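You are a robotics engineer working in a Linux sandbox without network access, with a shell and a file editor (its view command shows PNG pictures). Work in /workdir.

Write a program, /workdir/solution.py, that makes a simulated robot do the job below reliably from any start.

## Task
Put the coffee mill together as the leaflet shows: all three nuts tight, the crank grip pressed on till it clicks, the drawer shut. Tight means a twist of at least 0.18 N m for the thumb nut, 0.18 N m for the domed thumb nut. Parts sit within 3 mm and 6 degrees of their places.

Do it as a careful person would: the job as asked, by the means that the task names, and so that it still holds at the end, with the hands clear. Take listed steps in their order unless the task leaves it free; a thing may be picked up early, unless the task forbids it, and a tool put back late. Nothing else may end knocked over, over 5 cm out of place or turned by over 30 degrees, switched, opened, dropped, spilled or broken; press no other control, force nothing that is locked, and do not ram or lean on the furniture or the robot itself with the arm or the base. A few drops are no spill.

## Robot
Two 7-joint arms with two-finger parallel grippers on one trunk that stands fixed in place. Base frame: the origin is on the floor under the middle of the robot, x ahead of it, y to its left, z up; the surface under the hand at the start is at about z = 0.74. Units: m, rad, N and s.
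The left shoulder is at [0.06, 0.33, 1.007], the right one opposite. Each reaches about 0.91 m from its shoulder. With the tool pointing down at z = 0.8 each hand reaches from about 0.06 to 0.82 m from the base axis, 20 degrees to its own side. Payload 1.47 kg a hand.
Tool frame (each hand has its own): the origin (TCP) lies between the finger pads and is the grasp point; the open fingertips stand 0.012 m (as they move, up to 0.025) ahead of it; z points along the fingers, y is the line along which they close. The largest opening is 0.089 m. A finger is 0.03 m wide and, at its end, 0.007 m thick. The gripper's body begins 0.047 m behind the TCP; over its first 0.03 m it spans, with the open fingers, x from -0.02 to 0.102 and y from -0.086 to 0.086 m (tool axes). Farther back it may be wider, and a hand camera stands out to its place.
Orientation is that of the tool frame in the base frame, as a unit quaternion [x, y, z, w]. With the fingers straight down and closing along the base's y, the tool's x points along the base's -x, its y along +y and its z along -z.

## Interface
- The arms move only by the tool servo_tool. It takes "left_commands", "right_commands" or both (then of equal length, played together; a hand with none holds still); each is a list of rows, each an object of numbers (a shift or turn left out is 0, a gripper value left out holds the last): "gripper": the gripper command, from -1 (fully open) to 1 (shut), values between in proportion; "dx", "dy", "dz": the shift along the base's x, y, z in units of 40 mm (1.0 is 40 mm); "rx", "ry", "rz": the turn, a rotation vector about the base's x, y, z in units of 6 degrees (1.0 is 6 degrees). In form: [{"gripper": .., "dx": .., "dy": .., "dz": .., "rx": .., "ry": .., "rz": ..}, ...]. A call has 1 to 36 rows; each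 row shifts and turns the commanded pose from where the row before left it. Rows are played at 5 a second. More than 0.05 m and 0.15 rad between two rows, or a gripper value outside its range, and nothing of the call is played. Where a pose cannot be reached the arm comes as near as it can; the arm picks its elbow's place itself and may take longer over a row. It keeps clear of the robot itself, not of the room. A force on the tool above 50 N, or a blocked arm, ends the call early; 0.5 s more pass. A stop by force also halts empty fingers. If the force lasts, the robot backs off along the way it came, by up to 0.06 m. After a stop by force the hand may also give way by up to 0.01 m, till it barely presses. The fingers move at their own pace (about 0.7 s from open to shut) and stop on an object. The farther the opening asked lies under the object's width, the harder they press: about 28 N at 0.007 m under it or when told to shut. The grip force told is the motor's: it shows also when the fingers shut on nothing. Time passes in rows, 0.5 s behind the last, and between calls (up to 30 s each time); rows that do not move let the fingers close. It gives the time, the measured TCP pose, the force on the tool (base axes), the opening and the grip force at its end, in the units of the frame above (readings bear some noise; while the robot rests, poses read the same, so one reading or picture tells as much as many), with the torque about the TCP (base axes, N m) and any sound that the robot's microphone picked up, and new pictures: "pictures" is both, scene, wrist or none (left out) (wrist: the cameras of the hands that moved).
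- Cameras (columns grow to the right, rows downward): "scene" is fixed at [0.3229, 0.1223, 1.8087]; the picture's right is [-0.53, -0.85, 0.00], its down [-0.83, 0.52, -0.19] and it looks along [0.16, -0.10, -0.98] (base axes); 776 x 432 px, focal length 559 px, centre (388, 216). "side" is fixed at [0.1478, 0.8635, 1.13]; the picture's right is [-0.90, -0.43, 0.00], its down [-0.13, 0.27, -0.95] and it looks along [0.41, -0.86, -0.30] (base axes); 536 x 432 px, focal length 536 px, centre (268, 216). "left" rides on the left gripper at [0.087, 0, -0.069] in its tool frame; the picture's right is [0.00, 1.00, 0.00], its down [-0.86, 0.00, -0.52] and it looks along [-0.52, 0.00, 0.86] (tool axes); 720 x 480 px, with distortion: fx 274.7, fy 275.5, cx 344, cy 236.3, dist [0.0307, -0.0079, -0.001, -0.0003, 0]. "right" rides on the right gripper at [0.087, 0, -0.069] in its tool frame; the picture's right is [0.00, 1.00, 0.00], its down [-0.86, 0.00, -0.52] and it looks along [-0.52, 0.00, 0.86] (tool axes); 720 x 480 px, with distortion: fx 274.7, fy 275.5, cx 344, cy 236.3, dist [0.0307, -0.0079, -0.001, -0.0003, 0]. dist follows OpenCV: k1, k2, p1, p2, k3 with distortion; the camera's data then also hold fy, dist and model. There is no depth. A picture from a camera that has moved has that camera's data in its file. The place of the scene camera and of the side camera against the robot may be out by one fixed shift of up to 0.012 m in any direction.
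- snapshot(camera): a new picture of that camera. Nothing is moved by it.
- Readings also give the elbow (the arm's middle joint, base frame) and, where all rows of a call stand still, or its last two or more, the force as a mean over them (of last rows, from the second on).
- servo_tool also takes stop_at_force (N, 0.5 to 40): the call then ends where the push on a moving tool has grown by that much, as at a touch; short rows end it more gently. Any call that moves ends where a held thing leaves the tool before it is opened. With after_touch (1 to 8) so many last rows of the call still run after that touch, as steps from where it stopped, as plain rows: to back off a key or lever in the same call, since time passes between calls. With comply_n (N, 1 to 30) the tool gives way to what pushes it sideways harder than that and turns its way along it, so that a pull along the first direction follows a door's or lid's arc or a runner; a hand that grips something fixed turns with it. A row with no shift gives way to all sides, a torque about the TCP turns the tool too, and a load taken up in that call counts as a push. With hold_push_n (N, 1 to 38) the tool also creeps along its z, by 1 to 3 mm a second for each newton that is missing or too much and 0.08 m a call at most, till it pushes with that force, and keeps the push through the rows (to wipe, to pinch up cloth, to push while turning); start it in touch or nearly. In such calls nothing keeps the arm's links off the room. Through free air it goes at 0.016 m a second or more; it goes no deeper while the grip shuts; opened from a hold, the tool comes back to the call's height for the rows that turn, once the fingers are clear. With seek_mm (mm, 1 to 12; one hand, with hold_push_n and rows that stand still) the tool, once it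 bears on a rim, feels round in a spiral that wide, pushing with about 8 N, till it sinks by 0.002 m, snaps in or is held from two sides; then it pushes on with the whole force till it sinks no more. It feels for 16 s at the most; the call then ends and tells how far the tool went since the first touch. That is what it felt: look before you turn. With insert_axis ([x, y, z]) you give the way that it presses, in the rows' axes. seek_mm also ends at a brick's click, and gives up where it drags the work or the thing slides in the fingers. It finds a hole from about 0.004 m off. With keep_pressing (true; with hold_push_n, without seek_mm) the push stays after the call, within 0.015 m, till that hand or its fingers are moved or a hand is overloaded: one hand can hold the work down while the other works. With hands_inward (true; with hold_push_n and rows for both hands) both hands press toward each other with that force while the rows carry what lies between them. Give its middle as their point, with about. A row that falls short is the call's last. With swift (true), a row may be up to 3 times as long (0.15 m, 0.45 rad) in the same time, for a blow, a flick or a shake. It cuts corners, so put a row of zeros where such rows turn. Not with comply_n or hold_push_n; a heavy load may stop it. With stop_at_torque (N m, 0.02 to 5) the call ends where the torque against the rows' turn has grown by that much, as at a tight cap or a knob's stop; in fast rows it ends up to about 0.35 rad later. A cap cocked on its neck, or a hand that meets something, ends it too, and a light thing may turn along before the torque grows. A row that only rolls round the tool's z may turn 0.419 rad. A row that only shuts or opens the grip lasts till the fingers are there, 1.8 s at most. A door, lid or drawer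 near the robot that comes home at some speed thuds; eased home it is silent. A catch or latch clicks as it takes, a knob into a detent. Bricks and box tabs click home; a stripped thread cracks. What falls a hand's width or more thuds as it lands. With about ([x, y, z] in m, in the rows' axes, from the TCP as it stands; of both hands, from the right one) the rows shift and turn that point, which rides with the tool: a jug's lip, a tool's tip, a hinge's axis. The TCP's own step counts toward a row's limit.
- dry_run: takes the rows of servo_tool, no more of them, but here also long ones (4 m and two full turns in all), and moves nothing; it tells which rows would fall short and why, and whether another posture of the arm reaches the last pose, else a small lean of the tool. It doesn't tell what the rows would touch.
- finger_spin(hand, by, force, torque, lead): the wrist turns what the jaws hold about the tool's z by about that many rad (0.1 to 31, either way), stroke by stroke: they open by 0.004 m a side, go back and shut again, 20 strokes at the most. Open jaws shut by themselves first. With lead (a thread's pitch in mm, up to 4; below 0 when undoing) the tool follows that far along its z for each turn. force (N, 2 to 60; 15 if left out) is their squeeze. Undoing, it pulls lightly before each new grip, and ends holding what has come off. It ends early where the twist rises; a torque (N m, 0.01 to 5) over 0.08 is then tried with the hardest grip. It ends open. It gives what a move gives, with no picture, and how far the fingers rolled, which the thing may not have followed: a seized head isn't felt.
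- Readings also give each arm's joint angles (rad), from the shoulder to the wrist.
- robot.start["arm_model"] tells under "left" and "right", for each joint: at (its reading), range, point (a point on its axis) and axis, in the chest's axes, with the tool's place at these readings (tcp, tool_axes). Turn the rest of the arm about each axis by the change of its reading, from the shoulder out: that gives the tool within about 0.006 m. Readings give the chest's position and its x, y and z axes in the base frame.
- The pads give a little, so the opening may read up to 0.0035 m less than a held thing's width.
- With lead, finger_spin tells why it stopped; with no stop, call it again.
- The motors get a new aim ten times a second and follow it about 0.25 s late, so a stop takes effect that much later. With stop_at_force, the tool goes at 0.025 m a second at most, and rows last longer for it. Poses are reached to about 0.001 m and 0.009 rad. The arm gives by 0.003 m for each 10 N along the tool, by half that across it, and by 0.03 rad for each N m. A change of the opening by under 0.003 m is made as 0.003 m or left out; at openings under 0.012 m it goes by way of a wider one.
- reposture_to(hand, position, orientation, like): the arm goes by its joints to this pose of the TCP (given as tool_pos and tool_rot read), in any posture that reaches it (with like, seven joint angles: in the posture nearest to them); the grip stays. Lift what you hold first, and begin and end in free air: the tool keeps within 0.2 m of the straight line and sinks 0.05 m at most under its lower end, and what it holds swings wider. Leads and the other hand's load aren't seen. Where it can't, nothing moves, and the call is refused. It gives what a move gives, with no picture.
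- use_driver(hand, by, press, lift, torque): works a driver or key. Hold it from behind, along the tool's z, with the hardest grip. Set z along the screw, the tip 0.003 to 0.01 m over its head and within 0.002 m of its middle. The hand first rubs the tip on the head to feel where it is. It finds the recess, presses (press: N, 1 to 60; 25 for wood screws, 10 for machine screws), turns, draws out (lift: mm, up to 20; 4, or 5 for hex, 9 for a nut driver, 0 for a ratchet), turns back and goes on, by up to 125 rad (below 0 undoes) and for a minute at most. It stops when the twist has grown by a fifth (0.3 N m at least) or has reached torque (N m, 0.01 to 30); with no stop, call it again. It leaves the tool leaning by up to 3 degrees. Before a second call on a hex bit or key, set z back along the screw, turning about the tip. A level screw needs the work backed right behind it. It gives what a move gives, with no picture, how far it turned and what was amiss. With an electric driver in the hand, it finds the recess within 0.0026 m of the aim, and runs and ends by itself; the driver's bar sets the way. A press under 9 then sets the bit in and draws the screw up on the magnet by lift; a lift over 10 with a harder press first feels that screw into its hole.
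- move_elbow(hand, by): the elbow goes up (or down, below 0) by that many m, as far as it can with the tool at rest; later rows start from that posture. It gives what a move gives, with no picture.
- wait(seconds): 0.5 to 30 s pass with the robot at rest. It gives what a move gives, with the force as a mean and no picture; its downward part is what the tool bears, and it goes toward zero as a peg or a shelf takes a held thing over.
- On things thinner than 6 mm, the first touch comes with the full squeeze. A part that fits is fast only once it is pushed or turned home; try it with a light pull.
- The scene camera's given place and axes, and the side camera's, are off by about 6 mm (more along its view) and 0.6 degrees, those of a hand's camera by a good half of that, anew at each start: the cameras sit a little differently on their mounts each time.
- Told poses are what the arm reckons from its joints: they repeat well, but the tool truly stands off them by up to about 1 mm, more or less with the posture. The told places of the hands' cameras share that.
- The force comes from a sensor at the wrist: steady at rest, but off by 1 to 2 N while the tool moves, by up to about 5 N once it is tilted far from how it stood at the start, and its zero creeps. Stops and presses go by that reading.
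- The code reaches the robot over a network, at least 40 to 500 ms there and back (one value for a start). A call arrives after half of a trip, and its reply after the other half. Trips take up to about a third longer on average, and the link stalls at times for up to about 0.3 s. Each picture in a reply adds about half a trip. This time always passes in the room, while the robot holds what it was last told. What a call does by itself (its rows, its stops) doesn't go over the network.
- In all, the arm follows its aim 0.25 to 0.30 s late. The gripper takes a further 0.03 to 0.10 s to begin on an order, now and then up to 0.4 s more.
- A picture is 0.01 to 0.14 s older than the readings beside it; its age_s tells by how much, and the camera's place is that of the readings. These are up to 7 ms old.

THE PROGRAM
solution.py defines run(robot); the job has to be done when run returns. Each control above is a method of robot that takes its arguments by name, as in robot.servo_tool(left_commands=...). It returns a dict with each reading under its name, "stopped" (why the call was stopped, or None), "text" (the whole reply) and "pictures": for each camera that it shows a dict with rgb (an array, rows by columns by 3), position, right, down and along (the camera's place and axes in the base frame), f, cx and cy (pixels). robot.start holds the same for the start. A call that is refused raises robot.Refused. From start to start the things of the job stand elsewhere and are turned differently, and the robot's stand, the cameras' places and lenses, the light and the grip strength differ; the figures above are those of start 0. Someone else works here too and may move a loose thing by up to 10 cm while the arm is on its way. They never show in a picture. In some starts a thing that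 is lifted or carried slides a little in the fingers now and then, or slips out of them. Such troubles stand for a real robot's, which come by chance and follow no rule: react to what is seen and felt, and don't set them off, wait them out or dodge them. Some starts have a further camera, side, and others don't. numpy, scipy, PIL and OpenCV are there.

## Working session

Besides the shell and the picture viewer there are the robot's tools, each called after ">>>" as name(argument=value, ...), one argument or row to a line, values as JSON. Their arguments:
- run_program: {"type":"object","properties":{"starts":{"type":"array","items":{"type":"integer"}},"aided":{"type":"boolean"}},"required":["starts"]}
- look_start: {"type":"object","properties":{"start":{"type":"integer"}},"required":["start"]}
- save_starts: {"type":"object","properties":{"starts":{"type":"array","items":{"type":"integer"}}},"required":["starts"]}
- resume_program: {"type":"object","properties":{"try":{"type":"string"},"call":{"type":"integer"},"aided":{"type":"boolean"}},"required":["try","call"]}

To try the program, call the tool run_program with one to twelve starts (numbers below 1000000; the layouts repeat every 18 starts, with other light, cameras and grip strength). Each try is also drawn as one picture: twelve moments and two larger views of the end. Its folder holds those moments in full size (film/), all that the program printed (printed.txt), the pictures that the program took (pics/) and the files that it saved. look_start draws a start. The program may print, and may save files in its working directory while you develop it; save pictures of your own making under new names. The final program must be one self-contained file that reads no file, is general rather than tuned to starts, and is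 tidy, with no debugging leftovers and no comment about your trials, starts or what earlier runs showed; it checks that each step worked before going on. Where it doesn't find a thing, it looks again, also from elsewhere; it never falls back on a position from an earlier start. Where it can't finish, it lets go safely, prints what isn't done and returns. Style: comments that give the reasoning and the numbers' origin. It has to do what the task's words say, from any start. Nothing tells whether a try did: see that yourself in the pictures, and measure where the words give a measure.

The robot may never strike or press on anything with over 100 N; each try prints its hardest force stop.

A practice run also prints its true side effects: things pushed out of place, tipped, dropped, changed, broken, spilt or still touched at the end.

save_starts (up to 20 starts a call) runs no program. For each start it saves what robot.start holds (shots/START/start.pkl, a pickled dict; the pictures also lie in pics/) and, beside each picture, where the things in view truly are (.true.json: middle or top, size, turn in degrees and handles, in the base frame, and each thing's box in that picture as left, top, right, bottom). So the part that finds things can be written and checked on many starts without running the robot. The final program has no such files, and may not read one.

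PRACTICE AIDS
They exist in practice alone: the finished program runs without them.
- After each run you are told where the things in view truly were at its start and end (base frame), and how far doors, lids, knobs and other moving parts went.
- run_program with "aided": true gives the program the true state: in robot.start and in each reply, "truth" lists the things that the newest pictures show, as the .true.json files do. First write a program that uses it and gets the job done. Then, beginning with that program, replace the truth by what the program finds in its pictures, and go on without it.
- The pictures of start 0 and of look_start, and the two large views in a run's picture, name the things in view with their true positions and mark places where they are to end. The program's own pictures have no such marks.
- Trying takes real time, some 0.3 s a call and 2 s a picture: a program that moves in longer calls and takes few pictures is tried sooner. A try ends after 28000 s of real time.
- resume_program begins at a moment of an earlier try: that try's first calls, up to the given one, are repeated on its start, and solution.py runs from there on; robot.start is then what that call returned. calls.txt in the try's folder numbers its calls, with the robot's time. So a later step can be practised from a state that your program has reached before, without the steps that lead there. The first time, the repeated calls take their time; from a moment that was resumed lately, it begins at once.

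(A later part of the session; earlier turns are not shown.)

```bash
cd /workdir; cat src/a_base.py src/b_shapes.py
```

```text
"""Puts the coffee mill together with two arms, by sight and touch."""
import itertools
import math

import cv2
import numpy as np
from scipy import ndimage
from scipy.linalg import block_diag
from scipy.spatial.transform import Rotation

MM = 0.001
DEG = math.pi / 180
X, Y, Z = np.eye(3)
TABLE = 0.74                # height of the table top, from the task
HANDS = ("left", "right")


# ---------------------------------------------------------------- poses
# A pose is a 4 x 4 matrix that takes points of a part or a tool to the base frame.

def shift(*offset):
    pose = np.eye(4)
    pose[:3, 3] = np.hstack(offset)
    return pose


def turn(axis, angle=1.0):
    pose = np.eye(4)
    pose[:3, :3] = Rotation.from_rotvec(np.asarray(axis) * angle).as_matrix()
    return pose


def inverse(pose):
    back = np.eye(4)
    back[:3, :3] = pose[:3, :3].T
    back[:3, 3] = -pose[:3, 3] @ pose[:3, :3]
    return back


def carry(pose, points):
    return points @ pose[:3, :3].T + pose[:3, 3]


def nudged(pose, step):
    """The pose shifted by step[:3] and turned about its own origin by step[3:], in base axes."""
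    return shift(pose[:3, 3] + step[:3]) @ turn(step[3:]) @ shift(-pose[:3, 3]) @ pose


def difference(pose, start):
    """The step that nudges start to pose."""
    return np.r_[pose[:3, 3] - start[:3, 3],
                 Rotation.from_matrix(pose[:3, :3] @ start[:3, :3].T).as_rotvec()]


def heading(pose):
    return math.atan2(pose[1, 0], pose[0, 0])


def lean(pose):
    return math.acos(np.clip(pose[2, 2], -1, 1))


def wrap(angle, period=2 * math.pi):
    return (angle + period / 2) % period - period / 2


def norm(vectors):
    return np.linalg.norm(vectors, axis=-1)


def unit(vectors):
    return vectors / (norm(vectors)[..., None] + 1e-12)


def grid(*axes):
    return np.stack(np.meshgrid(*axes, indexing="ij"), -1)


# ---------------------------------------------------------------- shapes

class Solid:
    """An outline swept round a rectangle, all in mm.

    The outline lists (distance outside the rectangle, height) from the bottom up; core is the
    rectangle's half size. A core of nothing gives a turned part, a distance of 0 a sharp box.
    A solid without material is a hole in the solids before it.
    """

    def __init__(self, material, outline, core=(0, 0), at=(0, 0, 0), about=(0, 0, 0)):
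        self.material = material
        self.outline = np.array(outline, float) * MM
        self.core = np.array(core, float) * MM
        self.pose = shift(np.array(at) * MM) @ turn(about, DEG)

    def holds(self, points):
        local = carry(inverse(self.pose), points)
        out = np.abs(local[..., :2]) - self.core
        distance = norm(np.maximum(out, 0)) + np.minimum(out.max(-1), 0)
        return distance < np.interp(local[..., 2], *self.outline.T[::-1], left=-1, right=-1)

    def edges(self, spacing):
        """Rows of (point, tangent, face normal, next face normal).

        Creases have no normals, as they show from every side. The other rows lie on a round
        flank, and show only where it turns away from the camera.
        """
        rows, nothing = [], np.zeros(3)
        angles = (np.arange(48) + 0.5) * 7.5 * DEG

        def outward(angle):
            return np.array([math.cos(angle), math.sin(angle), 0])

        def rim(angle, distance, height):
            way = outward(angle)
            corner = np.sign(way) * np.r_[self.core + min(distance, 0), 0]
            return corner + max(distance, 0) * way + height * Z

        def line(a, b, normals=(nothing, nothing)):
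            count = max(1, round(norm(b - a) / spacing))
            if norm(b - a) > 1e-5:
                rows.extend([a + (b - a) * (k + 0.5) / count, unit(b - a), *normals] for k in range(count))

        for distance, height in self.outline:
            count = 4 * max(2, round(distance * math.pi / 2 / spacing))
            for start in np.arange(count) * 2 * math.pi / count:
                a, middle, b = start + np.array([1e-6, 0.5, 1 - 1e-6]) * 2 * math.pi / count
                line(rim(a - 1e-5, distance, height), rim(a, distance, height))
                if distance > 0:
                    rows.append([rim(middle, distance, height), outward(middle + 90 * DEG), nothing, nothing])
        for low, high in zip(self.outline, self.outline[1:]):
            wider, rise = high - low
            if max(low[0], high[0]) <= 0:
                for angle in angles[6::12]:
                    line(rim(angle, *low), rim(angle, *high))
            elif rise > 0.3 * MM:
                for angle in angles:
                    normals = [rise * outward(angle + side * 3.75 * DEG) - wider * Z for side in (-1, 1)]
                    line(rim(angle, *low), rim(angle, *high), normals)
        rows = np.array(rows) @ self.pose[:3, :3].T
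        rows[:, 0] += self.pose[:3, 3]
        return rows


class Shape:
    """A thing's geometry: its edges, a sample of its coloured surface and a grid of distances."""

    def __init__(self, cell, solids, turned=False):
        self.cell, self.turned = cell * MM, turned
        edges = np.vstack([solid.edges(1.5 * self.cell) for solid in solids])
        self.low, self.high = edges[:, 0].min(0), edges[:, 0].max(0)
        self.middle, self.radius = (self.low + self.high) / 2, norm(self.high - self.low) / 2
        self.origin = self.low - 11.5 * self.cell
        cells = grid(*(np.arange(a, b + 12 * self.cell, self.cell) for a, b in zip(self.origin, self.high)))
        owner = np.zeros(cells.shape[:3], int)
        for number, solid in enumerate(solids, 1):
            owner[solid.holds(cells)] = number if solid.material else 0
        outside, inside = (ndimage.distance_transform_edt(mask) for mask in (owner == 0, owner > 0))
        self.distances = (np.where(owner, 0.5 - inside, outside - 0.5) * self.cell).astype(np.float32)
        slope = np.stack(np.gradient(ndimage.gaussian_filter(self.distances, 0.8)), -1)

        self.edges = edges[np.abs(self.distance(edges[:, 0])) < 1.3 * self.cell]
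        self.edge_out = unit(slope[self.index(self.edges[:, 0])])
        skin = np.argwhere(inside == 1)
        skin = tuple(skin[np.random.default_rng(0).permutation(len(skin))[:3000]].T)
        self.skin_out = unit(slope[skin])
        self.skin = cells[skin] + self.skin_out * self.cell / 2
        self.materials = np.array([solids[number - 1].material for number in owner[skin]])

    def index(self, points):
        cells = np.clip(np.rint((points - self.origin) / self.cell), 0, np.array(self.distances.shape) - 1)
        return tuple(np.moveaxis(cells.astype(int), -1, 0))

    def distance(self, points):
        """How far the points lie outside the shape; under 0 inside, and no more than the grid's rim."""
        return self.distances[self.index(points)]


def rod(material, radius, bottom, top, x=0, y=0):
    return Solid(material, [(radius, bottom), (radius, top)], at=(x, y, 0))


def box(material, half_x, half_y, bottom, top, x=0, y=0):
    return Solid(material, [(0, bottom), (0, top)], (half_x, half_y), (x, y, 0))


STUD = 52.3         # mm from the mill's axis along x and y, for both studs
THROW = 85          # mm from the crank's hub to its pin


def make_shapes():
    """The parts as measured in close pictures; z is up as they sit in the mill."""
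    studs = [(STUD, STUD), (-STUD, -STUD)]
    return {
        "body": Shape(1.5, [
            Solid("walnut", [(4, 0), (4, 11), (2, 13)], (68.5, 68.5)),
            box("walnut", 62.5, 62.5, 13, 62.5), box(None, 45, 56.5, 13, 62.5, y=-6),
            box("walnut", 68.2, 68.2, 62.5, 86), rod(None, 26, 72, 86), rod(None, 21.3, 62.5, 72),
            box("iron", 21.3, 3.2, 64, 72), rod("iron", 11.7, 64, 72), rod(None, 5, 64, 72),
            *(rod("steel", 2.8, 86, 102, *stud) for stud in studs)]),
        "spindle": Shape(0.8, [
            rod("steel", 4, 0, 8), Solid("steel", [(16, 8), (16, 11.5), (8, 28)]),
            rod("steel", 4.6, 28, 91), rod("steel", 4.4, 91, 107.5), rod("steel", 3, 107.5, 119.5)], True),
        "ring": Shape(0.8, [rod("ceramic", 24.8, 0, 24), rod(None, 20.3, 0, 24)], True),
        "hopper": Shape(1.2, [
            Solid("red", [(7.2, 0), (7.2, 4.7)], (57, 57)), *(rod(None, 3.5, 0, 4.7, *stud) for stud in studs),
            Solid("red", [(29.3, 4.7), (29.6, 15), (36.3, 25), (40.6, 48)]),
            Solid(None, [(24.5, 0), (26, 14), (33.3, 24), (38.6, 48)]),
            box("iron", 38, 3.8, 42, 46.5), rod("iron", 10.8, 38, 48), rod(None, 5.4, 38, 48)]),
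        "nut": Shape(0.6, [rod("brass", 7.4, 0, 4.3), rod("brass", 12.5, 4.3, 15.7), rod(None, 3.3, 0, 15.7)], True),
        "bush": Shape(0.6, [rod("white", 8.8, 0, 11.7), rod(None, 5.5, 0, 11.7)], True),
        "washer": Shape(0.6, [rod("black", 19, 0, 7.8), rod(None, 5.5, 0, 7.8)], True),
        "crank": Shape(0.7, [
            rod("steel", 10.8, 0, 17.3), box("steel", 33, 5.6, 0.5, 4.7, x=43), rod("steel", 9.6, 0.5, 4.7, x=THROW),
            rod("steel", 3.3, 4.7, 19, x=THROW), rod(None, 4.4, 0, 17.3)]),
        "dome": Shape(0.6, [
            rod("steel", 7.3, 0, 4.3), Solid("steel", [(12.4, 4.3), (12.4, 16), (8, 21.5)]),
            rod(None, 3.3, 0, 12)], True),
        "grip": Shape(0.7, [
            Solid("beech", [(9.7, 0), (9.7, 9), (15, 17), (15, 25.8), (8.7, 33.7)]), rod(None, 3.4, 0, 15)], True),
        "drawer": Shape(1.2, [
            box("beech", 43.2, 54.7, 0, 39.2, y=11.7), box(None, 40, 53.2, 2.5, 39.2, y=10.2),
            box("walnut", 50.8, 2.8, 0.5, 46, y=-45.8),
            Solid("brass", [(4.5, 0), (4.5, 8), (9, 11), (9, 18)], at=(0, -49, 24), about=(90, 0, 0))]),
        "big board": Shape(2, [
            Solid("grey", [(12, 0), (12, 8)], (83, 158)), rod("grey", 16, 8, 17, -55, 122),
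            rod(None, 4.5, 8, 17, -55, 122), *(box("grey", 18, 3, 8, 15, -60, y) for y in (-124, -44))]),
        "small board": Shape(2, [Solid("grey", [(12, 0), (12, 8)], (83, 88))]),
        "leaflet": Shape(5, [
            Solid("paper", [(0, -5), (0, 0)], (210, 148.5), (0, 67, 132.5), (63, 0, 0))]),
    }
```

```bash
cd /workdir; cat src/c_see.py
```

```text
# ---------------------------------------------------------------- pictures

def finger_reach(width):
    """How far the fingertips stand ahead of the TCP: they swing on 55 mm links as they close."""
    return 0.0246 - (0.055 - math.sqrt(0.055 ** 2 - (width / 2 - 0.009) ** 2))


def finger_corners(width):
    """Corners of the convex pieces of both fingers, pad and links, in the tool frame."""
    tip, inner = finger_reach(width), width / 2
    sections = [[(0.015, 0, 0.007, 0), (0.015, 0, 0.009, -0.02), (0.015, 0, 0.012, -0.039)],
                [(0.016, 0.002, 0.014, -0.034), (0.019, 0, 0.034, -0.052), (0.019, -0.01, 0.04, -0.075)]]
    return [np.array([(sx * x, side * (inner + y), tip + z) for x, *ys, z in piece for y in ys for sx in (-1, 1)])
            for piece in sections for side in (-1, 1)]


def sample(image, pixels):
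    """Values of the image at pixel positions (..., 2), interpolated."""
    flat = pixels.reshape(-1, 2).astype(np.float32)
    padded = np.resize(flat, (len(flat) // 1000 + 1, 1000, 2))
    values = cv2.remap(image, padded, None, cv2.INTER_LINEAR, borderMode=cv2.BORDER_REPLICATE)
    return values.reshape(-1, *image.shape[2:])[:len(flat)].reshape(pixels.shape[:-1] + image.shape[2:])


def doubled(ways):
    """Unit vectors at twice their angle, which makes opposite ways alike."""
    return np.stack([ways[..., 0] ** 2 - ways[..., 1] ** 2, 2 * ways[..., 0] * ways[..., 1]], -1)


class Eye:
    """What is learnt of a hand's camera: how it sits off its told place, and how it tints."""

    def __init__(self):
        self.mount = np.eye(4)
        self.wood = np.ones(3, np.float32)


# The hand cameras in the tool frame, from the task: right, down, along and place.
CAMERA = shift(0.0868, 0, -0.069) @ turn(Y, -31.14 * DEG) @ turn(Z, 90 * DEG)


# Each material's usual colour and its spread, against the table's wood under the same light:
# the logarithms of brightness, of red over green and of green over blue.
COLOURS = {
    "wood": ((0.1, 0, 0), (0.7, 0.11, 0.13)), "beech": ((-0.3, 0.07, 0.07), (0.9, 0.12, 0.16)),
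    "walnut": ((-1.9, 0.18, -0.1), (0.6, 0.2, 0.3)), "red": ((-1.7, 1.45, -0.43), (0.9, 0.4, 0.3)),
    "brass": ((-1.0, 0.07, 1.25), (1.0, 0.25, 0.45)), "steel": ((-0.1, -0.4, -0.66), (0.9, 0.2, 0.24)),
    "iron": ((-2.3, -0.3, -0.62), (0.9, 0.25, 0.25)), "black": ((-1.7, -0.41, -0.7), (0.55, 0.16, 0.18)),
    "ceramic": ((0.4, -0.38, -0.56), (0.8, 0.11, 0.12)), "white": ((0.6, -0.42, -0.63), (0.8, 0.11, 0.12)),
    "grey": ((0.05, -0.5, -0.78), (0.6, 0.13, 0.13)), "paper": ((0.95, -0.41, -0.63), (0.5, 0.11, 0.11)),
}


class View:
    """One picture of a hand's camera, without distortion and in linear light."""

    def __init__(self, picture, eye, width):
        self.eye, self.width = eye, width
        self.told = shift(picture["position"])
        self.told[:3, :3] = Rotation.from_matrix(
            np.column_stack([picture[axis] for axis in ("right", "down", "along")])).as_matrix()
        self.focal = np.array([picture["f"], picture.get("fy", picture["f"])])
        self.centre = np.array([picture["cx"], picture["cy"]])
        self.size = np.array(picture["rgb"].shape[1::-1])
        lens = np.array([[self.focal[0], 0, self.centre[0]], [0, self.focal[1], self.centre[1]], [0, 0, 1]])
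        source = cv2.initUndistortRectifyMap(lens, np.array(picture.get("dist", np.zeros(5)), float), None, lens,
                                             tuple(self.size.tolist()), cv2.CV_32FC2)[0]
        linear = (picture["rgb"].astype(np.float32) / 255) ** 2.2
        self.light = cv2.GaussianBlur(cv2.remap(linear, source, None, cv2.INTER_CUBIC), (0, 0), 0.6).clip(0)
        self.outside = ((source < 3) | (source > self.size - 4)).any(-1)
        self.outside[-int(0.1 * self.size[1]):] = True      # the palm fills the lowest tenth
        fingers = np.zeros(self.outside.shape, np.uint8)
        for corners in finger_corners(width):
            seen = carry(inverse(CAMERA @ eye.mount), corners)
            cv2.fillConvexPoly(fingers, cv2.convexHull(self.pixels(seen).astype(np.int32)), 1)
        self.fingers = cv2.dilate(fingers, np.ones((15, 15))) > 0
        self.fields, self.likenesses, self.ring_maps = {}, {}, {}

    @property
    def pose(self):
        return self.told @ self.eye.mount

    def pixels(self, seen):
        return seen[..., :2] / np.maximum(seen[..., 2:], 0.01) * self.focal + self.centre

    def project(self, points):
        return self.pixels(carry(inverse(self.pose), points))

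    def scale(self, points):
        """Pixels for each mm at the points."""
        return self.focal[0] * MM / np.maximum(norm(points - self.pose[:3, 3]), 0.08)

    def motion(self, points):
        """Pixels moved for each metre that the points move: (n, 2, 3)."""
        seen, axes = carry(inverse(self.pose), points), self.pose[:3, :3].T
        return (axes[:2] - (seen[:, :2] / seen[:, 2:])[..., None] * axes[2]) * (self.focal / seen[:, 2:])[..., None]

    def shows(self, points):
        """Which points lie in the picture and aren't behind the gripper."""
        seen = carry(inverse(self.pose), points)
        column, row = np.moveaxis(np.clip(self.pixels(seen), 0, self.size - 1).astype(int), -1, 0)
        between_pads = np.abs(carry(CAMERA @ self.eye.mount, seen)[..., 1]) < self.width / 2 - 1.5 * MM
        return (seen[..., 2] > 0.04) & ~self.outside[row, column] & (between_pads | ~self.fingers[row, column])

    def field(self, blur):
        """Edge directions as doubled angles, so that both polarities add up; length 0 to 1."""
        if blur not in self.fields:
            tone = np.log(self.light / self.eye.wood + 0.05)
            gx, gy = (cv2.Sobel(tone, -1, *order, scale=1 / 8) for order in ((1, 0), (0, 1)))
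            xx, yy, xy = ((a * b).mean(-1) for a, b in ((gx, gx), (gy, gy), (gx, gy)))
            field = np.dstack([xx - yy, 2 * xy]) / (xx + yy + 0.06 ** 2)[..., None]
            field[self.outside] = 0
            self.fields[blur] = cv2.GaussianBlur(field, (0, 0), blur)
        return self.fields[blur]

    def rings(self, radius):
        """How well the edges round each pixel run in a ring of about that many pixels."""
        if radius not in self.ring_maps:
            span = np.arange(-int(1.6 * radius), int(1.6 * radius) + 1)
            way = grid(span, span)[..., ::-1]
            ring = np.exp(-0.5 * ((norm(way) / radius - 1.05) / 0.2) ** 2)
            kernel = doubled(unit(way)) * ring[..., None] / ring.sum()
            self.ring_maps[radius] = sum(cv2.filter2D(self.field(0.7)[..., k], -1, kernel[..., k]) for k in (0, 1))
        return self.ring_maps[radius]

    def likeness(self, material):
        """How much each pixel looks like the material, from 0 to 1."""
        if material not in self.likenesses:
            mixes = np.array([[1 / 3, 1 / 3, 1 / 3], [1, -1, 0], [0, 1, -1]], np.float32)
            usual, spread = np.array(COLOURS[material], np.float32)
            off = (cv2.transform(np.log(self.light / self.eye.wood + 0.02), mixes) - usual) / spread
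            self.likenesses[material] = 1 / (1 + ((off ** 2).sum(-1) / 6) ** 2)
        return self.likenesses[material]


class Thing:
    """A part or a piece of the surroundings, with the pose where it was last seen."""

    def __init__(self, kind, shape, pose):
        self.kind, self.shape, self.pose = kind, shape, pose

    def at(self, pose):
        return Thing(self.kind, self.shape, pose)

    @property
    def middle(self):
        return carry(self.pose, self.shape.middle)

    def distance(self, points):
        return self.shape.distance(carry(inverse(self.pose), points))


RAY_STEPS = np.cumsum(np.linspace(1.5, 7, 48)) * MM      # fine near the point, 0.2 m in all


def in_sight(view, thing, points, outward, others):
    """Which points of the thing's surface the camera sees."""
    start = points + outward * thing.shape.cell
    ray = unit(view.pose[:3, 3] - start)
    clear = view.shows(points)
    for other in {thing, *others}:
        towards = other.middle - start
        along = (towards * ray).sum(-1)
        near = clear & (norm(towards - along.clip(0, RAY_STEPS[-1])[:, None] * ray) < other.shape.radius)
        if near.any():
            steps = RAY_STEPS[RAY_STEPS < along[near].max() + other.shape.radius]
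            passed = start[near, None] + ray[near, None] * steps[:, None]
            clear[near] = (other.distance(passed) > 0).all(-1)
    return clear


def visible_edges(view, thing, others=(), pitch=2.5):
    """Points on the edges that the camera sees, some pixels apart, and the edges' normals in the picture."""
    point, tangent, first, second = thing.shape.edges.transpose(1, 0, 2)
    ray = carry(inverse(thing.pose), view.pose[:3, 3]) - point
    chosen = np.flatnonzero((first * ray).sum(-1) * (second * ray).sum(-1) <= 0)
    share = 2 * thing.shape.cell * view.focal[0] / norm(ray[chosen]) / pitch
    chosen = chosen[np.arange(len(chosen)) * 0.618034 % 1 < share]      # the golden ratio thins evenly
    axes = thing.pose[:3, :3].T
    points = carry(thing.pose, point[chosen])
    clear = np.flatnonzero(in_sight(view, thing, points, thing.shape.edge_out[chosen] @ axes, others))
    # Edges that fall together in the picture count once.
    clear = clear[np.unique(np.rint(view.project(points[clear]) / pitch) @ (1, 1000), return_index=True)[1]]
    along = unit(np.einsum("nij,nj->ni", view.motion(points[clear]), tangent[chosen[clear]] @ axes))
    return points[clear], along[:, ::-1] * (-1, 1)


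def visible_skin(view, thing, others=(), most=200):
    """Points on the faces that the camera sees, and their materials."""
    points = carry(thing.pose, thing.shape.skin[:most])
    outward = thing.shape.skin_out[:most] @ thing.pose[:3, :3].T
    facing = np.flatnonzero((outward * unit(view.pose[:3, 3] - points)).sum(-1) > 0.3)
    chosen = facing[in_sight(view, thing, points[facing], outward[facing], others)]
    return points[chosen], thing.shape.materials[chosen]


def edges_across(view, points, normals, half):
    """The picture's edges along each point's normal: how many pixels off, and how clear (0 to 1)."""
    steps = np.arange(-half - 1, half + 2)
    strip = view.project(points)[:, None] + steps[:, None] * normals[:, None]
    aside = normals[:, None, ::-1] * (-1, 1)
    left, right = (sample(view.light, strip + side * aside) / view.eye.wood for side in (-1, 1))
    level = ndimage.uniform_filter1d((left + right).mean(-1) / 2, 7, axis=1, mode="nearest") + 0.05
    slope = np.sqrt((np.gradient((left + right) / 2, axis=1) ** 2).mean(-1))
    contrast = (slope ** 2 - (((right - left) / 2) ** 2).mean(-1)).clip(0) / level ** 2
    before, here, after = slope[:, :-2], slope[:, 1:-1], slope[:, 2:]
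    peak = (here >= before) & (here > after)
    offsets = steps[1:-1] + peak * (after - before) / (2 * (2 * here - before - after).clip(1e-9))
    return offsets, peak * (contrast / (contrast + 0.06 ** 2))[:, 1:-1]


def doubt(place, angle):
    """The information of a pose that is known to so many mm and degrees."""
    return np.diag(1 / np.r_[np.ones(3) * place * MM, np.ones(3) * angle * DEG] ** 2)


def fit(things, views, others=(), spreads=(2.5, 1), prior=doubt(5, 10), eyes=()):
    """Moves the things, and the given eyes on their mounts, till the edges lie on those in the views.

    In each round every point is drawn to the picture's edges near it, within a spread (mm) that narrows
    to under a pixel. Each view may be off by half a millimetre, as the arm's told pose is. Gives the
    evidence: how much of the pictures' edges is explained, less a charge for edges that don't show.
    """
    starts, mounts = [thing.pose for thing in things], [eye.mount for eye in eyes]
    count = 6 * (len(things) + len(eyes))
    step = np.zeros(count + 2 * len(views))
    known = block_diag(*[prior] * len(things), *[doubt(5, 0.5)] * len(eyes), np.eye(2 * len(views)) / (0.5 * MM) ** 2)
    for spread in spreads:
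        half = int(2 * spread * max(view.scale(thing.middle) for view in views for thing in things)) + 3
        found = []
        for (k, thing), (j, view) in itertools.product(enumerate(things), enumerate(views)):
            points, normals = visible_edges(view, thing, (*things, *others))
            if len(points) < 5:
                continue
            push = np.einsum("ni,nij->nj", normals, view.motion(points))
            rows, axes = np.zeros((len(points), len(step))), view.told[:3, :3]
            rows[:, 6 * k:6 * k + 6] = np.hstack([push, np.cross(points - thing.pose[:3, 3], push)])
            rows[:, count + 2 * j:count + 2 * j + 2] = push @ axes[:, :2]
            if view.eye in eyes:
                first = 6 * (len(things) + eyes.index(view.eye))
                rows[:, first:first + 6] = -np.hstack([push @ axes, np.cross(points - view.pose[:3, 3], push) @ axes])
            found.append((rows, *edges_across(view, points, normals, half), spread * view.scale(points)[:, None]))
        if not found:
            return 0
        rows, offsets, clarity, widest = map(np.vstack, zip(*found))
        moved = np.hstack([difference(thing.pose, start) for thing, start in zip(things, starts)]
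                          + [difference(eye.mount, mount) for eye, mount in zip(eyes, mounts)] + [0, 0] * len(views))
        step[:count] = 0
        for width in np.geomspace(np.maximum(widest, 1), 0.8, 14):
            merit = clarity * np.exp(-0.5 * ((offsets - (rows @ step)[:, None]) / width) ** 2)
            # 0.3 stands for "no edge here"; neighbouring points share their errors, so each counts a third.
            shares = merit / (merit.sum(1, keepdims=True) + 0.3) / 3
            step = np.linalg.solve(rows.T @ (rows * shares.sum(1)[:, None]) + known,
                                   rows.T @ (shares * offsets).sum(1) - known @ moved)
        for thing, change in zip(things, step[:count].reshape(-1, 6)):
            thing.pose = nudged(thing.pose, change)
        for eye, change in zip(eyes, step[:count].reshape(-1, 6)[len(things):]):
            eye.mount = nudged(eye.mount, change)
    return (merit.max(1) - 0.35).sum()
```

```bash
cd /workdir; cat src/d_find.py; cat dev/v.py; cat dev/data.py
```

```text
# ---------------------------------------------------------------- finding things

def agreement(thing, views, others, blur, offsets):
    """How the thing agrees with the views at each of some shifts of it.

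    Gives the summed agreement of the edge directions (-1 to 1 each, 0 by chance), their number,
    and a factor for the colours that goes down to a fifth where they are all wrong.
    """
    def looked_up(view, image, points):
        return sample(image, view.pixels(carry(inverse(view.pose), points)[:, None] + offsets @ view.pose[:3, :3]))

    edges, colours, edge_count, colour_count = np.zeros(len(offsets)), np.zeros(len(offsets)), 0, 0
    for view in views:
        pixels = round(blur * view.scale(thing.middle)) or 0.7
        points, normals = visible_edges(view, thing, others, max(2.5, 2 * pixels))
        if len(points) < 5:
            continue
        edges += np.einsum("npk,nk->p", looked_up(view, view.field(pixels), points), doubled(normals))
        edge_count += len(points)
        points, materials = visible_skin(view, thing, others)
        for material in set(materials):
            colours += looked_up(view, view.likeness(material), points[materials == material]).sum(0)
        colour_count += len(points)
    return edges, edge_count, 0.2 + 0.8 * colours / (colour_count + 1)


def match(thing, views, others):
    """How sure it is that the thing is there: over 0.3 as a rule if it is, under 0.25 if not."""
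    edges, count, colour = agreement(thing, views, others, 0, np.zeros((1, 3)))
    return edges[0] / (count + 25) * colour[0]      # the 25 keeps a few lucky points from scoring well


def steadiness(thing, others):
    """1 for a thing that rests, down to a half for one that would float, sink in or topple."""
    points = carry(thing.pose, thing.shape.skin)
    gaps = np.min([points[:, 2] - TABLE] + [other.distance(points) + (other.distance(points) > 5 * MM)
                                           for other in others], 0)
    gap = np.percentile(gaps, 0.3)
    touching = points[gaps < max(gap, 0) + 1.5 * MM, :2] / MM
    overhang = -cv2.pointPolygonTest(cv2.convexHull(touching.astype(np.float32)), tuple(points[:, :2].mean(0) / MM), True)
    return 0.5 + 0.5 / (1 + (gap / (3 * MM)) ** 2 + (max(overhang, 0) / 5) ** 2)


def headings(step):
    return [turn(Z, angle * DEG) for angle in np.arange(0, 360, step)]


def postures(kind):
    """The ways in which a thing may rest: flat, propped on an edge, on its side or upside down."""
    def leaning(angle, step):
        return [around @ turn(Y, angle * DEG) for around in headings(step)]

    if kind == "spindle":       # lying, it rests on its cone and its tip
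        return [np.eye(4)] + leaning(93, 6) + leaning(98, 6)
    if kind in ("ring", "washer", "bush"):
        return [np.eye(4)] + leaning(20, 60) + leaning(50, 40) + leaning(90, 20)[:9]
    if kind in ("nut", "dome", "grip"):
        return leaning(0, 360) + leaning(25, 60) + leaning(55, 36) + leaning(90, 22.5) + leaning(130, 45) \
            + leaning(180, 360)
    if kind == "crank":
        return [around @ turn(X, roll * DEG) for around in headings(6) for roll in (0, -25, 25)]
    if kind == "leaflet":       # it faces the robot
        return [turn(Z, angle * DEG) for angle in range(-130, -49, 4)]
    return headings(6)[:30 if kind in ("hopper", "small board") else 60]


# For each kind a patch that tells it: material, middle and radius (mm). But for the boards and
# the leaflet the patch has a roundish outline from whichever side it is seen.
MARKS = {
    "body": ("walnut", (0, 0, 86), 26), "hopper": ("red", (0, 0, 48), 39), "drawer": ("beech", (0, 10, 36), 46),
    "spindle": ("steel", (0, 0, 13), 15), "crank": ("steel", (0, 0, 14), 11), "ring": ("ceramic", (0, 0, 18), 23),
    "washer": ("black", (0, 0, 5), 19), "grip": ("beech", (0, 0, 20), 15), "dome": ("steel", (0, 0, 12), 12),
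    "nut": ("brass", (0, 0, 11), 12.5), "bush": ("white", (0, 0, 7), 9),
    "big board": ("grey", (0, 0, 8), 130), "small board": ("grey", (0, 0, 8), 95),
    "leaflet": ("paper", (0, 35, 70), 130),
}
MAP_CELL = 3 * MM
MAP = grid(np.arange(0.22, 1.05, MAP_CELL), np.arange(-0.65, 0.8, MAP_CELL), [TABLE])[:, :, 0]


def from_above(view, image, height, hiding):
    """The image laid on a level plane, and where the view shows that plane past the hiding things."""
    hidden = np.zeros(image.shape[:2], np.uint8)
    for thing in hiding:
        cv2.fillConvexPoly(hidden, cv2.convexHull(view.project(carry(thing.pose, thing.shape.skin)).astype(np.int32)), 1)
    points = MAP + height * Z
    pixels = view.project(points)
    return sample(image, pixels), view.shows(points) & (sample(hidden, pixels) == 0)


def roundness(view, radius, height):
    """How well the edges round each place of the map run in a ring of that radius."""
    sizes = radius * view.focal[0] / carry(inverse(view.pose), MAP + height * Z)[..., 2].clip(0.08, 0.8)
    steps = np.rint(np.log(sizes) / math.log(1.25)).astype(int)
    result, pixels = np.zeros(MAP.shape[:2], np.float32), view.project(MAP + height * Z)
    shown = view.shows(MAP + height * Z)
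    for step in np.unique(steps[shown]):
        chosen = shown & (steps == step)
        result[chosen] = sample(view.rings(1.25 ** step), pixels[chosen])
    return result


def likely_places(kind, views, known, count):
    """The places over the table where most views show the kind's patch."""
    material, mark, radius = MARKS[kind]
    hiding = [thing for thing in known if "board" not in thing.kind or "board" in kind]
    heats = []
    for height in np.array([0, 8] if radius < 50 else [0]) * MM + mark[2] * MM:
        colour, ring, seen = np.zeros((3, *MAP.shape[:2]))
        for view in views:
            likeness, shown = from_above(view, view.likeness(material), height, hiding)
            colour += likeness * shown
            ring += (roundness(view, radius * MM, height) if radius < 50 else 1) * shown
            seen += shown
        heats.append(ndimage.gaussian_filter(colour / (seen + 1), 0.6 * radius * MM / MAP_CELL) * ring / (seen + 1))
    heat = np.max(heats, 0)
    peaks = np.argwhere((heat == ndimage.maximum_filter(heat, int(radius / 2.5) + 3)) & (heat > 0.1 * heat.max()))
    return MAP[tuple(peaks[np.argsort(-heat[tuple(peaks.T)])[:count]].T)]


def overlaps(thing, others):
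    """Whether the thing would reach into another one, by more than a fit may be off."""
    inner = carry(thing.pose, thing.shape.skin[:500] - 2 * MM * thing.shape.skin_out[:500])
    return any((other.distance(inner) < -1 * MM).mean() > 0.06 for other in others)


def search(thing, place, views, known, tries=4):
    """The thing in its best pose near a place on the table."""
    _, mark, radius = MARKS[thing.kind]
    # reach and step of the shifts (mm), heights that it may rest on, blur to bridge the steps
    reach, step, levels, blur = (150, 10, [0], 6) if radius > 50 else (28, 4, [0, 8], 2.2) if radius > 25 \
        else (9, 3, [0, 4, 8, 15], 1.3)
    span = np.arange(-reach, reach + 1, step) * MM
    offsets = grid(span, span, np.array(levels) * MM).reshape(-1, 3)
    views = [view for view in views if view.shows(place + mark[2] * MM * Z + offsets).mean() > 0.3]
    views = sorted(views, key=lambda view: norm(view.pose[:3, 3] - place))[:5]
    known = [other for other in known if norm(other.middle - place) < other.shape.radius + 0.15 + reach * MM]
    guesses = []
    for posture in postures(thing.kind):
        centre, lowest = carry(posture, np.array(mark) * MM), carry(posture, thing.shape.skin)[:, 2].min()
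        pose = shift(place - (centre[0], centre[1], lowest)) @ posture
        edges, count, colour = agreement(thing.at(pose), views[:4], known, blur, offsets)
        scores = (edges - 0.04 * count) * colour
        guesses.append((scores.max(), thing.at(shift(offsets[scores.argmax()]) @ pose)))
    fitted = []
    for _, level in sorted(guesses, key=lambda guess: -guess[0])[:tries]:
        fitted.append((fit([level], views, known, (2 * blur, blur, 0.7), doubt((step, step, 1), (0.3, 0.3, 15))), level))
        if radius < 50 and thing.kind != "body":
            free = thing.at(level.pose)
            fitted.append((0.93 * fit([free], views, known, (1.5, 0.7), doubt(5, 15)), free))
    fitted = [(max(evidence, 1) * steadiness(guess, known), guess) for evidence, guess in fitted
              if not overlaps(guess, known)]
    search.last = fitted
    return max(fitted, key=lambda pair: pair[0], default=(0, None))[1]
import sys,glob,pickle,time,os
sys.path.insert(0,'/workdir/dev')
from data import *
for f in sorted(glob.glob('/workdir/src/[a-d]_*.py')): exec(compile(open(f).read(),f,'exec'))
KIND={'coffee mill body':'body','burr spindle':'spindle','ring burr':'ring','red hopper':'hopper','white bush':'bush','thrust washer':'washer','crank':'crank','grounds drawer':'drawer','thumb nut':'nut','domed thumb nut':'dome','crank grip':'grip','coffee mill leaflet':'leaflet'}
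def kind_of(t):
    if t['name']=='grey drying board': return 'big board' if max(t['size'])>0.3 else 'small board'
    return KIND.get(t['name'])
def eyes_of(s,cal=True):
    E={}
    for h in HANDS:
        E[h]=Eye(); f=fixof(s,h)
        if cal and f is not None: E[h].mount=shift(f[:3])@turn(f[3:])
    return E
def loadview(f,E):
    pic,tr,last=pickle.load(open(f,'rb'))
    h=min(HANDS,key=lambda h:norm(np.array(last[h+'_tool_pos'])-pic['position']))
    v=View(pic,E[h],last[h+'_gripper_width']); v.hand=h; v.truth=tr; v.last=last; v.name=os.path.basename(f)[:-4]; return v
def survey(s,E): return [loadview(f'{folder(s)}/s{k}_{h}.pkl',E) for k in (0,1,3,4) for h in HANDS]
def setwood(E,V):
    for h in HANDS:
        px=np.vstack([v.light[~v.outside&~v.fingers][::7] for v in V if v.eye is E[h]])
        m=(px[:,0]>1.3*px[:,1])&(px[:,1]>1.4*px[:,2])&(px[:,0]<3*px[:,1])
        E[h].wood=np.median(px[m],0).astype(np.float32)
def draw(v,things,c=None,half=None,out=400,others=(),gam=0.42):
    c=v.project(things[0].middle) if c is None else c
    half=half or max(14,things[0].shape.radius*1.15*v.focal[0]/carry(inverse(v.pose),things[0].middle)[2])
    sc=out/(2*half); M=np.array([[sc,0,out/2-sc*c[0]],[0,sc,out/2-sc*c[1]]])
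    im=cv2.warpAffine(((v.light/v.eye.wood*[0.5,0.3,0.13]*1.2).clip(0,1)**gam*255).astype(np.uint8)[:,:,::-1].copy(),M,(out,out),flags=cv2.INTER_CUBIC)
    for t in things:
        p,n=visible_edges(v,t,[o for o in (*things,*others) if o is not t],2)
        for q in v.project(p)@M[:,:2].T+M[:,2]: cv2.circle(im,(int(q[0]*16),int(q[1]*16)),10,(0,255,0),-1,cv2.LINE_AA,4)
    return im
def stack(ims,cols):
    H=max(i.shape[0] for i in ims);W=max(i.shape[1] for i in ims)
    ims=[cv2.copyMakeBorder(i,0,H-i.shape[0]+2,0,W-i.shape[1]+2,0) for i in ims]
    while len(ims)%cols: ims.append(ims[0]*0)
    return np.vstack([np.hstack(ims[i:i+cols]) for i in range(0,len(ims),cols)])
def truepose(t,shape):
    k=kind_of(t); R=turn(Z,t['yaw']*DEG)
    if k=='leaflet': return shift(t['centre'][:2],TABLE)@R@shift(0,-0.0965,0)
    if 'board' in k:
        if (t['size'][0]>t['size'][1]): R=R@turn(Z,90*DEG)
        return shift(t['centre'][:2],TABLE)@R
    return shift(t['centre'])@R@shift(-shape.middle)
def shapes():
    src=open('/workdir/src/b_shapes.py').read(); f='/tmp/shapes.pkl'
    if os.path.exists(f):
        a,b=pickle.load(open(f,'rb'))
        if a==src:
            S={}
            for k,d in b.items(): S[k]=Shape.__new__(Shape); S[k].__dict__=d
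            return S
    S=make_shapes(); pickle.dump((src,{k:s.__dict__ for k,s in S.items()}),open(f,'wb')); return S
S=shapes()
def closeups(s,E,t):
    n=t['name'].replace(' ','_'); fs=sorted(glob.glob(f"{folder(s)}/c_{n}_*_[01].pkl"))
    fs=[f for f in fs if os.path.basename(f)[len(n)+3:].split('_')[0].lstrip('-').isdigit() and abs(int(os.path.basename(f)[len(n)+3:].split('_')[0])-t['centre'][1]*1000)<2]
    return [loadview(f,E) for f in fs]
def true_thing(t,V):
    # the truth gives no direction of tilt: try some
    k=kind_of(t); sh=S[k]; th=Thing(k,sh,truepose(t,sh))
    if t['tilt']>1 and 'board' not in k:
        best=None
        for a in np.arange(0,360,15 if t['tilt']<170 else 360)*DEG:
            R=turn([math.cos(a),math.sin(a),0],t['tilt']*DEG); R=R@turn(Z,t['yaw']*DEG); R=R@turn(Z,wrap(t['yaw']*DEG-heading(R)))
            c=th.at(shift(t['centre'])@R@shift(-sh.middle)); sc=[]
            for v in V:
                p,n=visible_edges(v,c)
                if len(p)>8: sc.append(edge_offsets(v,p,n,1.5)[1].mean())
            if sc and (best is None or np.mean(sc)>best[0]): best=(np.mean(sc),c)
        th=best[1]
    return th
def perr(k,a,b):
    sh=S[k]; d=norm(carry(a,sh.middle)-carry(b,sh.middle))*1000
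    if sh.turned:
        c=a[:3,2]@b[:3,2]; c=abs(c) if k in('ring','washer','bush') else c
        return d,math.acos(min(1,c))/DEG
    return d,min(norm(difference(a@turn(Z,q),b)[3:])/DEG for q in ((0,np.pi) if k in('hopper','small board') else (0,)))
def edge_offsets(v,p,n,spread):
    o,c=edges_across(v,p,n,int(2.5*spread)+1); m=c*np.exp(-0.5*(o/spread)**2); b=np.arange(len(p)),m.argmax(1); return o[b],m[b]
def level(th,z):
    p=th.pose; th.pose=shift(p[0,3],p[1,3],z)@turn(Z,heading(p))
import glob,pickle,os,numpy as np
def folder(s):
    g=glob.glob(f'/workdir/runs/00[67]_start{s}')+glob.glob(f'/workdir/runs/008_start{s}')
    return g[0] if g else None
STARTS=[s for s in range(18) if folder(s)]
def truth(s):
    f=folder(s)+'/truth.pkl'
    return pickle.load(open(f,'rb')) if os.path.exists(f) else None
ref=pickle.load(open('/workdir/dev/cal_ref.pkl','rb'))
def fixof(s,h):
    for (d,hh),x in ref.items():
        if d.endswith(f'start{s}') and hh==h: return x
```

```bash
cd /workdir; cat dev/lib0.py dev/lib1.py; cat /tmp/t3.py; cat /tmp/t4.py; cat /tmp/t6.py; cat dev/e2.py | head -80
```

```text
import numpy as np, cv2, pickle, math
from scipy.spatial.transform import Rotation as Rot
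DOWN=np.array([[-1.,0,0],[0,1,0],[0,0,-1]])
def Rz(a): return Rot.from_rotvec([0,0,a]).as_matrix()
def Ry(a): return Rot.from_rotvec([0,a,0]).as_matrix()
def Rx(a): return Rot.from_rotvec([a,0,0]).as_matrix()
D=np.radians
CAM=np.array([0.087,0,-0.069])
class Bot:
    def __init__(s,robot):
        s.r=robot; s.last=robot.start; s.n=0
        s.truth=robot.start.get('truth')
    def pose(s,h):
        return np.array(s.last[h+'_tool_pos']),Rot.from_quat(s.last[h+'_tool_rot']).as_matrix()
    def take(s,o):
        for k,v in o.items(): s.last[k]=v
        return o
    def rows(s,h,p,R,g=None,step=0.04,turn=0.14,nmin=1):
        p0,R0=s.pose(h)
        d=np.array(p)-p0; w=Rot.from_matrix(R@R0.T).as_rotvec()
        n=max(nmin,int(np.ceil(np.linalg.norm(d)/step)),int(np.ceil(np.linalg.norm(w)/turn)))
        row=dict(zip(('dx','dy','dz'),map(float,d/n/0.04))); row.update(zip(('rx','ry','rz'),map(float,w/n/D(6))))
        if g is not None: row['gripper']=g
        return [dict(row) for _ in range(n)]
    def move(s,h,p,R=None,g=None,step=0.04,turn=0.14,nmin=1,**kw):
        if R is None: R=s.pose(h)[1]
        rows=s.rows(h,p,R,g,step,turn,nmin)
        while rows:
            o=s.take(s.r.servo_tool(**{h+'_commands':rows[:36]},**kw)); rows=rows[36:]
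            if o['stopped']: print('stopped',o['stopped']); break
        q,Q=s.pose(h)
        print(h,'to',np.round(p,4),'err',np.round((q-p)*1000,1),np.round(np.degrees(Rot.from_matrix(Q@R.T).as_rotvec()),1),'F',o[h+'_wrist_force'],'T',o[h+'_ft_torque'],'w',o[h+'_gripper_width'],'t',o['t'])
        return o
    def snap(s,cam,name=None):
        o=s.r.snapshot(camera=cam); pic=o['pictures'][cam]
        if 'truth' in o: s.truth=o['truth']
        if name:
            cv2.imwrite(name+'.png',pic['rgb'][:,:,::-1]); pickle.dump((pic,o.get('truth'),s.last),open(name+'.pkl','wb')) if False else pickle.dump((pic,o.get('truth'),{k:v for k,v in s.last.items() if k!='pictures'}),open(name+'.pkl','wb'))
        return pic
    def look(s,h,target,R,dist,name,off=0.0):
        along=R@np.array([-0.52,0,0.855]); down=R@np.array([-0.855,0,-0.52])
        c=np.array(target)-along*dist+down*off
        s.move(h,c-R@CAM,R)
        return s.snap(h,name)
def both(b,poses):
    rows={h:b.rows(h,*pr) for h,pr in poses.items()}; n=max(map(len,rows.values()))
    rows={h+'_commands':b.rows(h,*pr,nmin=n) for h,pr in poses.items()}
    return b.take(b.r.servo_tool(**rows))
def campose(c,yaw,tilt):
    R=Rz(D(yaw))@Ry(D(tilt))@DOWN
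    return np.array(c)-R@CAM,R
def print(*a):
    with open('log.txt','a') as f: f.write(' '.join(map(str,a))+'\n')
def find(b,name,k=0):
    b.snap('scene')
    T=[t for t in b.truth if t['name']==name]
    if len(T)<=k:
        for h in('right','left'):
            b.snap(h); T=[t for t in b.truth if t['name']==name]
            if len(T)>k: break
    t=T[k]; print('truth',name,t['centre'],t.get('yaw'),t.get('tilt'),t['foot_top_z'])
    return np.array(t['centre']),D(t.get('yaw',0))
def say(o): print('   >',o['text'].replace('\n',' | ')[:0], {k:v for k,v in o.items() if k not in('text','pictures','truth','arm_model') and 'joint' not in k and 'chest' not in k and 'elbow' not in k})
def tail(o,h):
    print('   >',o['t'],o['stopped'],o[h+'_tool_pos'],'F',o[h+'_wrist_force'],'T',o[h+'_ft_torque'],'w',o[h+'_gripper_width'],o[h+'_gripper_force'],{k:v for k,v in o.items() if k not in('text','pictures','truth','t','stopped') and not k.startswith(('left_','right_','chest'))})
def G(w): return float(np.clip(1-w/0.0445,-1,1))
def grip(b,h,w,n=1):
    o=b.take(b.r.servo_tool(**{h+'_commands':[{'gripper':G(w)}]*n})); tail(o,h); return o
def rest(b,h,s=0.5):
    o=b.take(b.r.wait(seconds=s)); tail(o,h); return o
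def tool(yaw,tilt=0): return Rz(yaw)@Ry(tilt)@DOWN
def turnto(b,h,p,yaw,tilt=0,g=None):
    # yaw is unwrapped against the present one, by way of the arm's free side
    p0,R0=b.pose(h); y0=math.atan2(-R0[0,1],R0[1,1]); s=1 if h=='left' else -1
    def un(y): return s*((s*y+D(50))%(2*np.pi)-D(50))
    y0,y1=un(y0),un(yaw)
    if abs(y1-y0)>D(150): b.move(h,(p0+p)/2,tool((y0+y1)/2,tilt/2),g=g)
    return b.move(h,p,tool(y1,tilt),g=g)
def rel(b,h,d,**kw): return b.move(h,b.pose(h)[0]+np.array(d),**kw)
def press(b,h,n,rows=5,**kw):
    o=b.take(b.r.servo_tool(**{h+'_commands':[{}]*rows},hold_push_n=n,**kw)); tail(o,h); return o
def pics(b,name,cams=('left','right')):
    for c in cams: b.snap(c,name+'_'+c)
A=np.array
def rows(n,ang,g=None,dz=0):
    r={'rz':ang/n/D(6),'dz':dz/n/0.04}
    if g is not None: r['gripper']=g
    return [dict(r) for _ in range(n)]
def serv(b,h,r,**kw):
    o=b.take(b.r.servo_tool(**{h+'_commands':r},**kw)); tail(o,h); return o
def yaws(b,*names):
    b.snap('scene'); print([(t['name'],t['centre'],t['yaw'],t['tilt']) for t in b.truth if t['name'] in names])
def split(h,p,R):
    z=R[:,2]; ax=np.cross([0,0,-1.],z); n=np.linalg.norm(ax)
    sw=ax/max(n,1e-9)*math.atan2(n,-z[2]); Q=Rot.from_rotvec(-sw).as_matrix()@R
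    s=1 if h=='left' else -1; rad=math.atan2(p[1]-s*0.33,p[0]-0.06); y=math.atan2(-Q[0,1],Q[1,1])
    return sw,rad,s*(y-rad)
UN={}
def go(b,h,p,R=None,g=None,step=0.04,**kw):
    p0,R0=b.pose(h); R=R0 if R is None else R; s=1 if h=='left' else -1; p=A(p)
    sw0,r0,y0=split(h,p0,R0); sw1,r1,y1=split(h,p,R)
    j7=b.last[h+'_joint angles'][6]
    y0=(y0-j7)%(2*np.pi)+j7; y1=y0+(y1-y0+np.pi)%(2*np.pi)-np.pi
    if abs(y1-y0)>D(30): y1%=2*np.pi
    y0=r0+s*y0; y1=r1+s*y1
    n=int(max(np.linalg.norm(p-p0)/step,(abs(y1-y0)+np.linalg.norm(sw1-sw0))/0.145))+1
    Rs=[Rot.from_rotvec(sw0+(sw1-sw0)*k/n).as_matrix()@tool(y0+(y1-y0)*k/n) for k in range(n+1)]
    rr=[]
    for k in range(n):
        r=dict(zip(('dx','dy','dz'),map(float,(p-p0)/n/0.04))); r.update(zip(('rx','ry','rz'),map(float,Rot.from_matrix(Rs[k+1]@Rs[k].T).as_rotvec()/D(6))))
        if g is not None: r['gripper']=g
        rr.append(r)
    while rr:
        o=b.take(b.r.servo_tool(**{h+'_commands':rr[:36]},**kw)); rr=rr[36:]
        if o['stopped']: print('stopped',o['stopped']); break
    q,Q=b.pose(h)
    print(h,'to',np.round(p,4),'err',np.round((q-p)*1000,1),np.round(np.degrees(Rot.from_matrix(Q@R.T).as_rotvec()),1),'F',o[h+'_wrist_force'],[(k,v) for k,v in o.items() if 'reach' in k or 'short' in k])
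    return o
exec(open('/workdir/dev/v.py').read())
P=pickle.load(open('dev/poses.pkl','rb'))
order=sys.argv[2].split(',')
ALL=['hopper','body','leaflet','big board','small board','drawer','ring','washer','nut','bush','crank','spindle','grip','dome']
def perr(k,a,b):
    sh=S[k]; d=norm(carry(a,sh.middle)-carry(b,sh.middle))*1000
    if sh.turned:
        c=a[:3,2]@b[:3,2]; c=abs(c) if k in('ring','washer','bush') else c
        return d,math.acos(min(1,c))/DEG
    return d,min(norm(difference(a@turn(Z,q),b)[3:])/DEG for q in ((0,np.pi) if k in('hopper','small board') else (0,)))
for s in list(P)[int(sys.argv[1])::2]:
    E=eyes_of(s,False); V=survey(s,E); setwood(E,V); known=[]; out=[]; t0=time.time()
    for k in ALL:
        if k=='drawer':
            E2=eyes_of(s)
            for h in HANDS: E[h].mount=E2[h].mount
        if k in order or k.replace(' ','_') in order:
            t1=time.time(); pl=likely_places(k,V,known,int(sys.argv[3])); R=[search(Thing(k,S[k],np.eye(4)),p,V,known) for p in pl]
            tp=[p for kk,p in P[s] if kk==k]; false=max([0]+[sc for sc,t in R if min(perr(k,t.pose,p)[0] for p in tp)>15])
            for p in tp:
                g=[(sc,*perr(k,t.pose,p)) for sc,t in R if perr(k,t.pose,p)[0]<15]
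                out.append(f"{k[:3]} "+("%.2f/%.0f/%.0f"%max(g) if g else 'MISS')+f" f{false:.2f}")
        known+=[Thing(k,S[k],p) for kk,p in P[s] if kk==k]
    print(s,' | '.join(out),round(time.time()-t0),flush=True)
exec(open('/workdir/dev/v.py').read())
P=pickle.load(open('dev/poses.pkl','rb'))
for s in list(P)[int(sys.argv[1])::2]:
    E=eyes_of(s); V=survey(s,E); setwood(E,V); T=[Thing(k,S[k],p) for k,p in P[s]]; TT=[t for t in truth(s) if kind_of(t)]; out=[]; t0=time.time()
    for th in T:
        if 'board' in th.kind or th.kind=='body': level(th,TABLE)
    for th,t in zip(T,TT):
        k=th.kind
        if k not in sys.argv[2].split(','): continue
        C=closeups(s,E,t)
        if len(C)<2: continue
        others=[o for o in T if o is not th]
        mark=np.array(MARKS[k][1])*MM; place=carry(th.pose,mark)+[0.002,-0.001,0]; place[2]=TABLE
        g=search(th,place,C+V,others,60 if k in("nut","bush","dome","grip") else 12)
        if g is None: out.append(k+' NONE'); continue
        d=norm(g.middle-t['centre'])*1000; dl=lean(g.pose)/DEG; dl=min(dl,180-dl) if k in('ring','washer','bush') else dl; e=perr(k,g.pose,th.pose)
        if d>2.3 or abs(dl-t['tilt'])>5.5 or e[1]>10: out.append(f"{k} d{d:.1f} tilt{dl:.0f}/{t['tilt']} e{e[1]:.0f} st{steadiness(g,others):.2f} ev{max(a for a,b in search.last):.0f}/{max([a for a,b in search.last if perr(k,b.pose,th.pose)[1]<8 and perr(k,b.pose,th.pose)[0]<2.5]+[0]):.0f}")
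    print(s,' | '.join(out),round(time.time()-t0),flush=True)
exec(open('/workdir/dev/v.py').read())
P=pickle.load(open('dev/poses.pkl','rb')); ims=[]
for s,k in [(int(a.split(':')[0]),a.split(':')[1]) for a in sys.argv[1].split(',')]:
    E=eyes_of(s); V=survey(s,E); setwood(E,V); T=[Thing(k,S[k],p) for k,p in P[s]]; TT=[t for t in truth(s) if kind_of(t)]
    for th in T:
        if 'board' in th.kind or th.kind=='body': level(th,TABLE)
    th,t=max([(th,t) for th,t in zip(T,TT) if th.kind==k],key=lambda p:p[1]['tilt'])
    C=closeups(s,E,t); others=[o for o in T if o is not th]
    mark=np.array(MARKS[k][1])*MM; place=carry(th.pose,mark)+[0.002,-0.001,0]; place[2]=TABLE
    g=search(th,place,C+V,others,50); W=sorted([v for v in C+V if v.shows(th.middle)],key=lambda v:norm(v.pose[:3,3]-place))[:5]
    print(s,t['centre'],'true ev',fit([th],W,others,prior=doubt(1,3)),overlaps(th,others),steadiness(th,others),'best',np.round(sorted([(a,i,*perr(k,b.pose,th.pose)) for i,(a,b) in enumerate(search.last)])[::-1][:4]).tolist())
    ims+=[draw(v,[x],out=int(sys.argv[2]),c=v.project(th.middle)) for x in (th,g) for v in W[:3]]
cv2.imwrite('view/a.png',stack(ims,6))
def run(robot):
    b=Bot(robot); h='left'
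    b.take(robot.reposture_to(hand=h,position=[0.44,0.33,1.0],orientation=list(Rot.from_matrix(tool(D(60))).as_quat()),like=[0.1,-0.39,-0.1,2.3,0,1.2,-1.57]))
    go(b,h,[0.41,0.2,1.0],tool(D(5),D(-25)),g=-1); go(b,h,[0.41,0.2,0.83]); b.snap(h,'s0')
    go(b,h,[0.41,0.2,0.80],tool(D(5),D(-35))); b.snap(h,'s1')
    go(b,h,[0.41,0.2,1.0]); go(b,h,[0.53,0.32,1.0],tool(D(-90),D(-25)));  go(b,h,[0.53,0.28,0.82]); b.snap(h,'s2')
```

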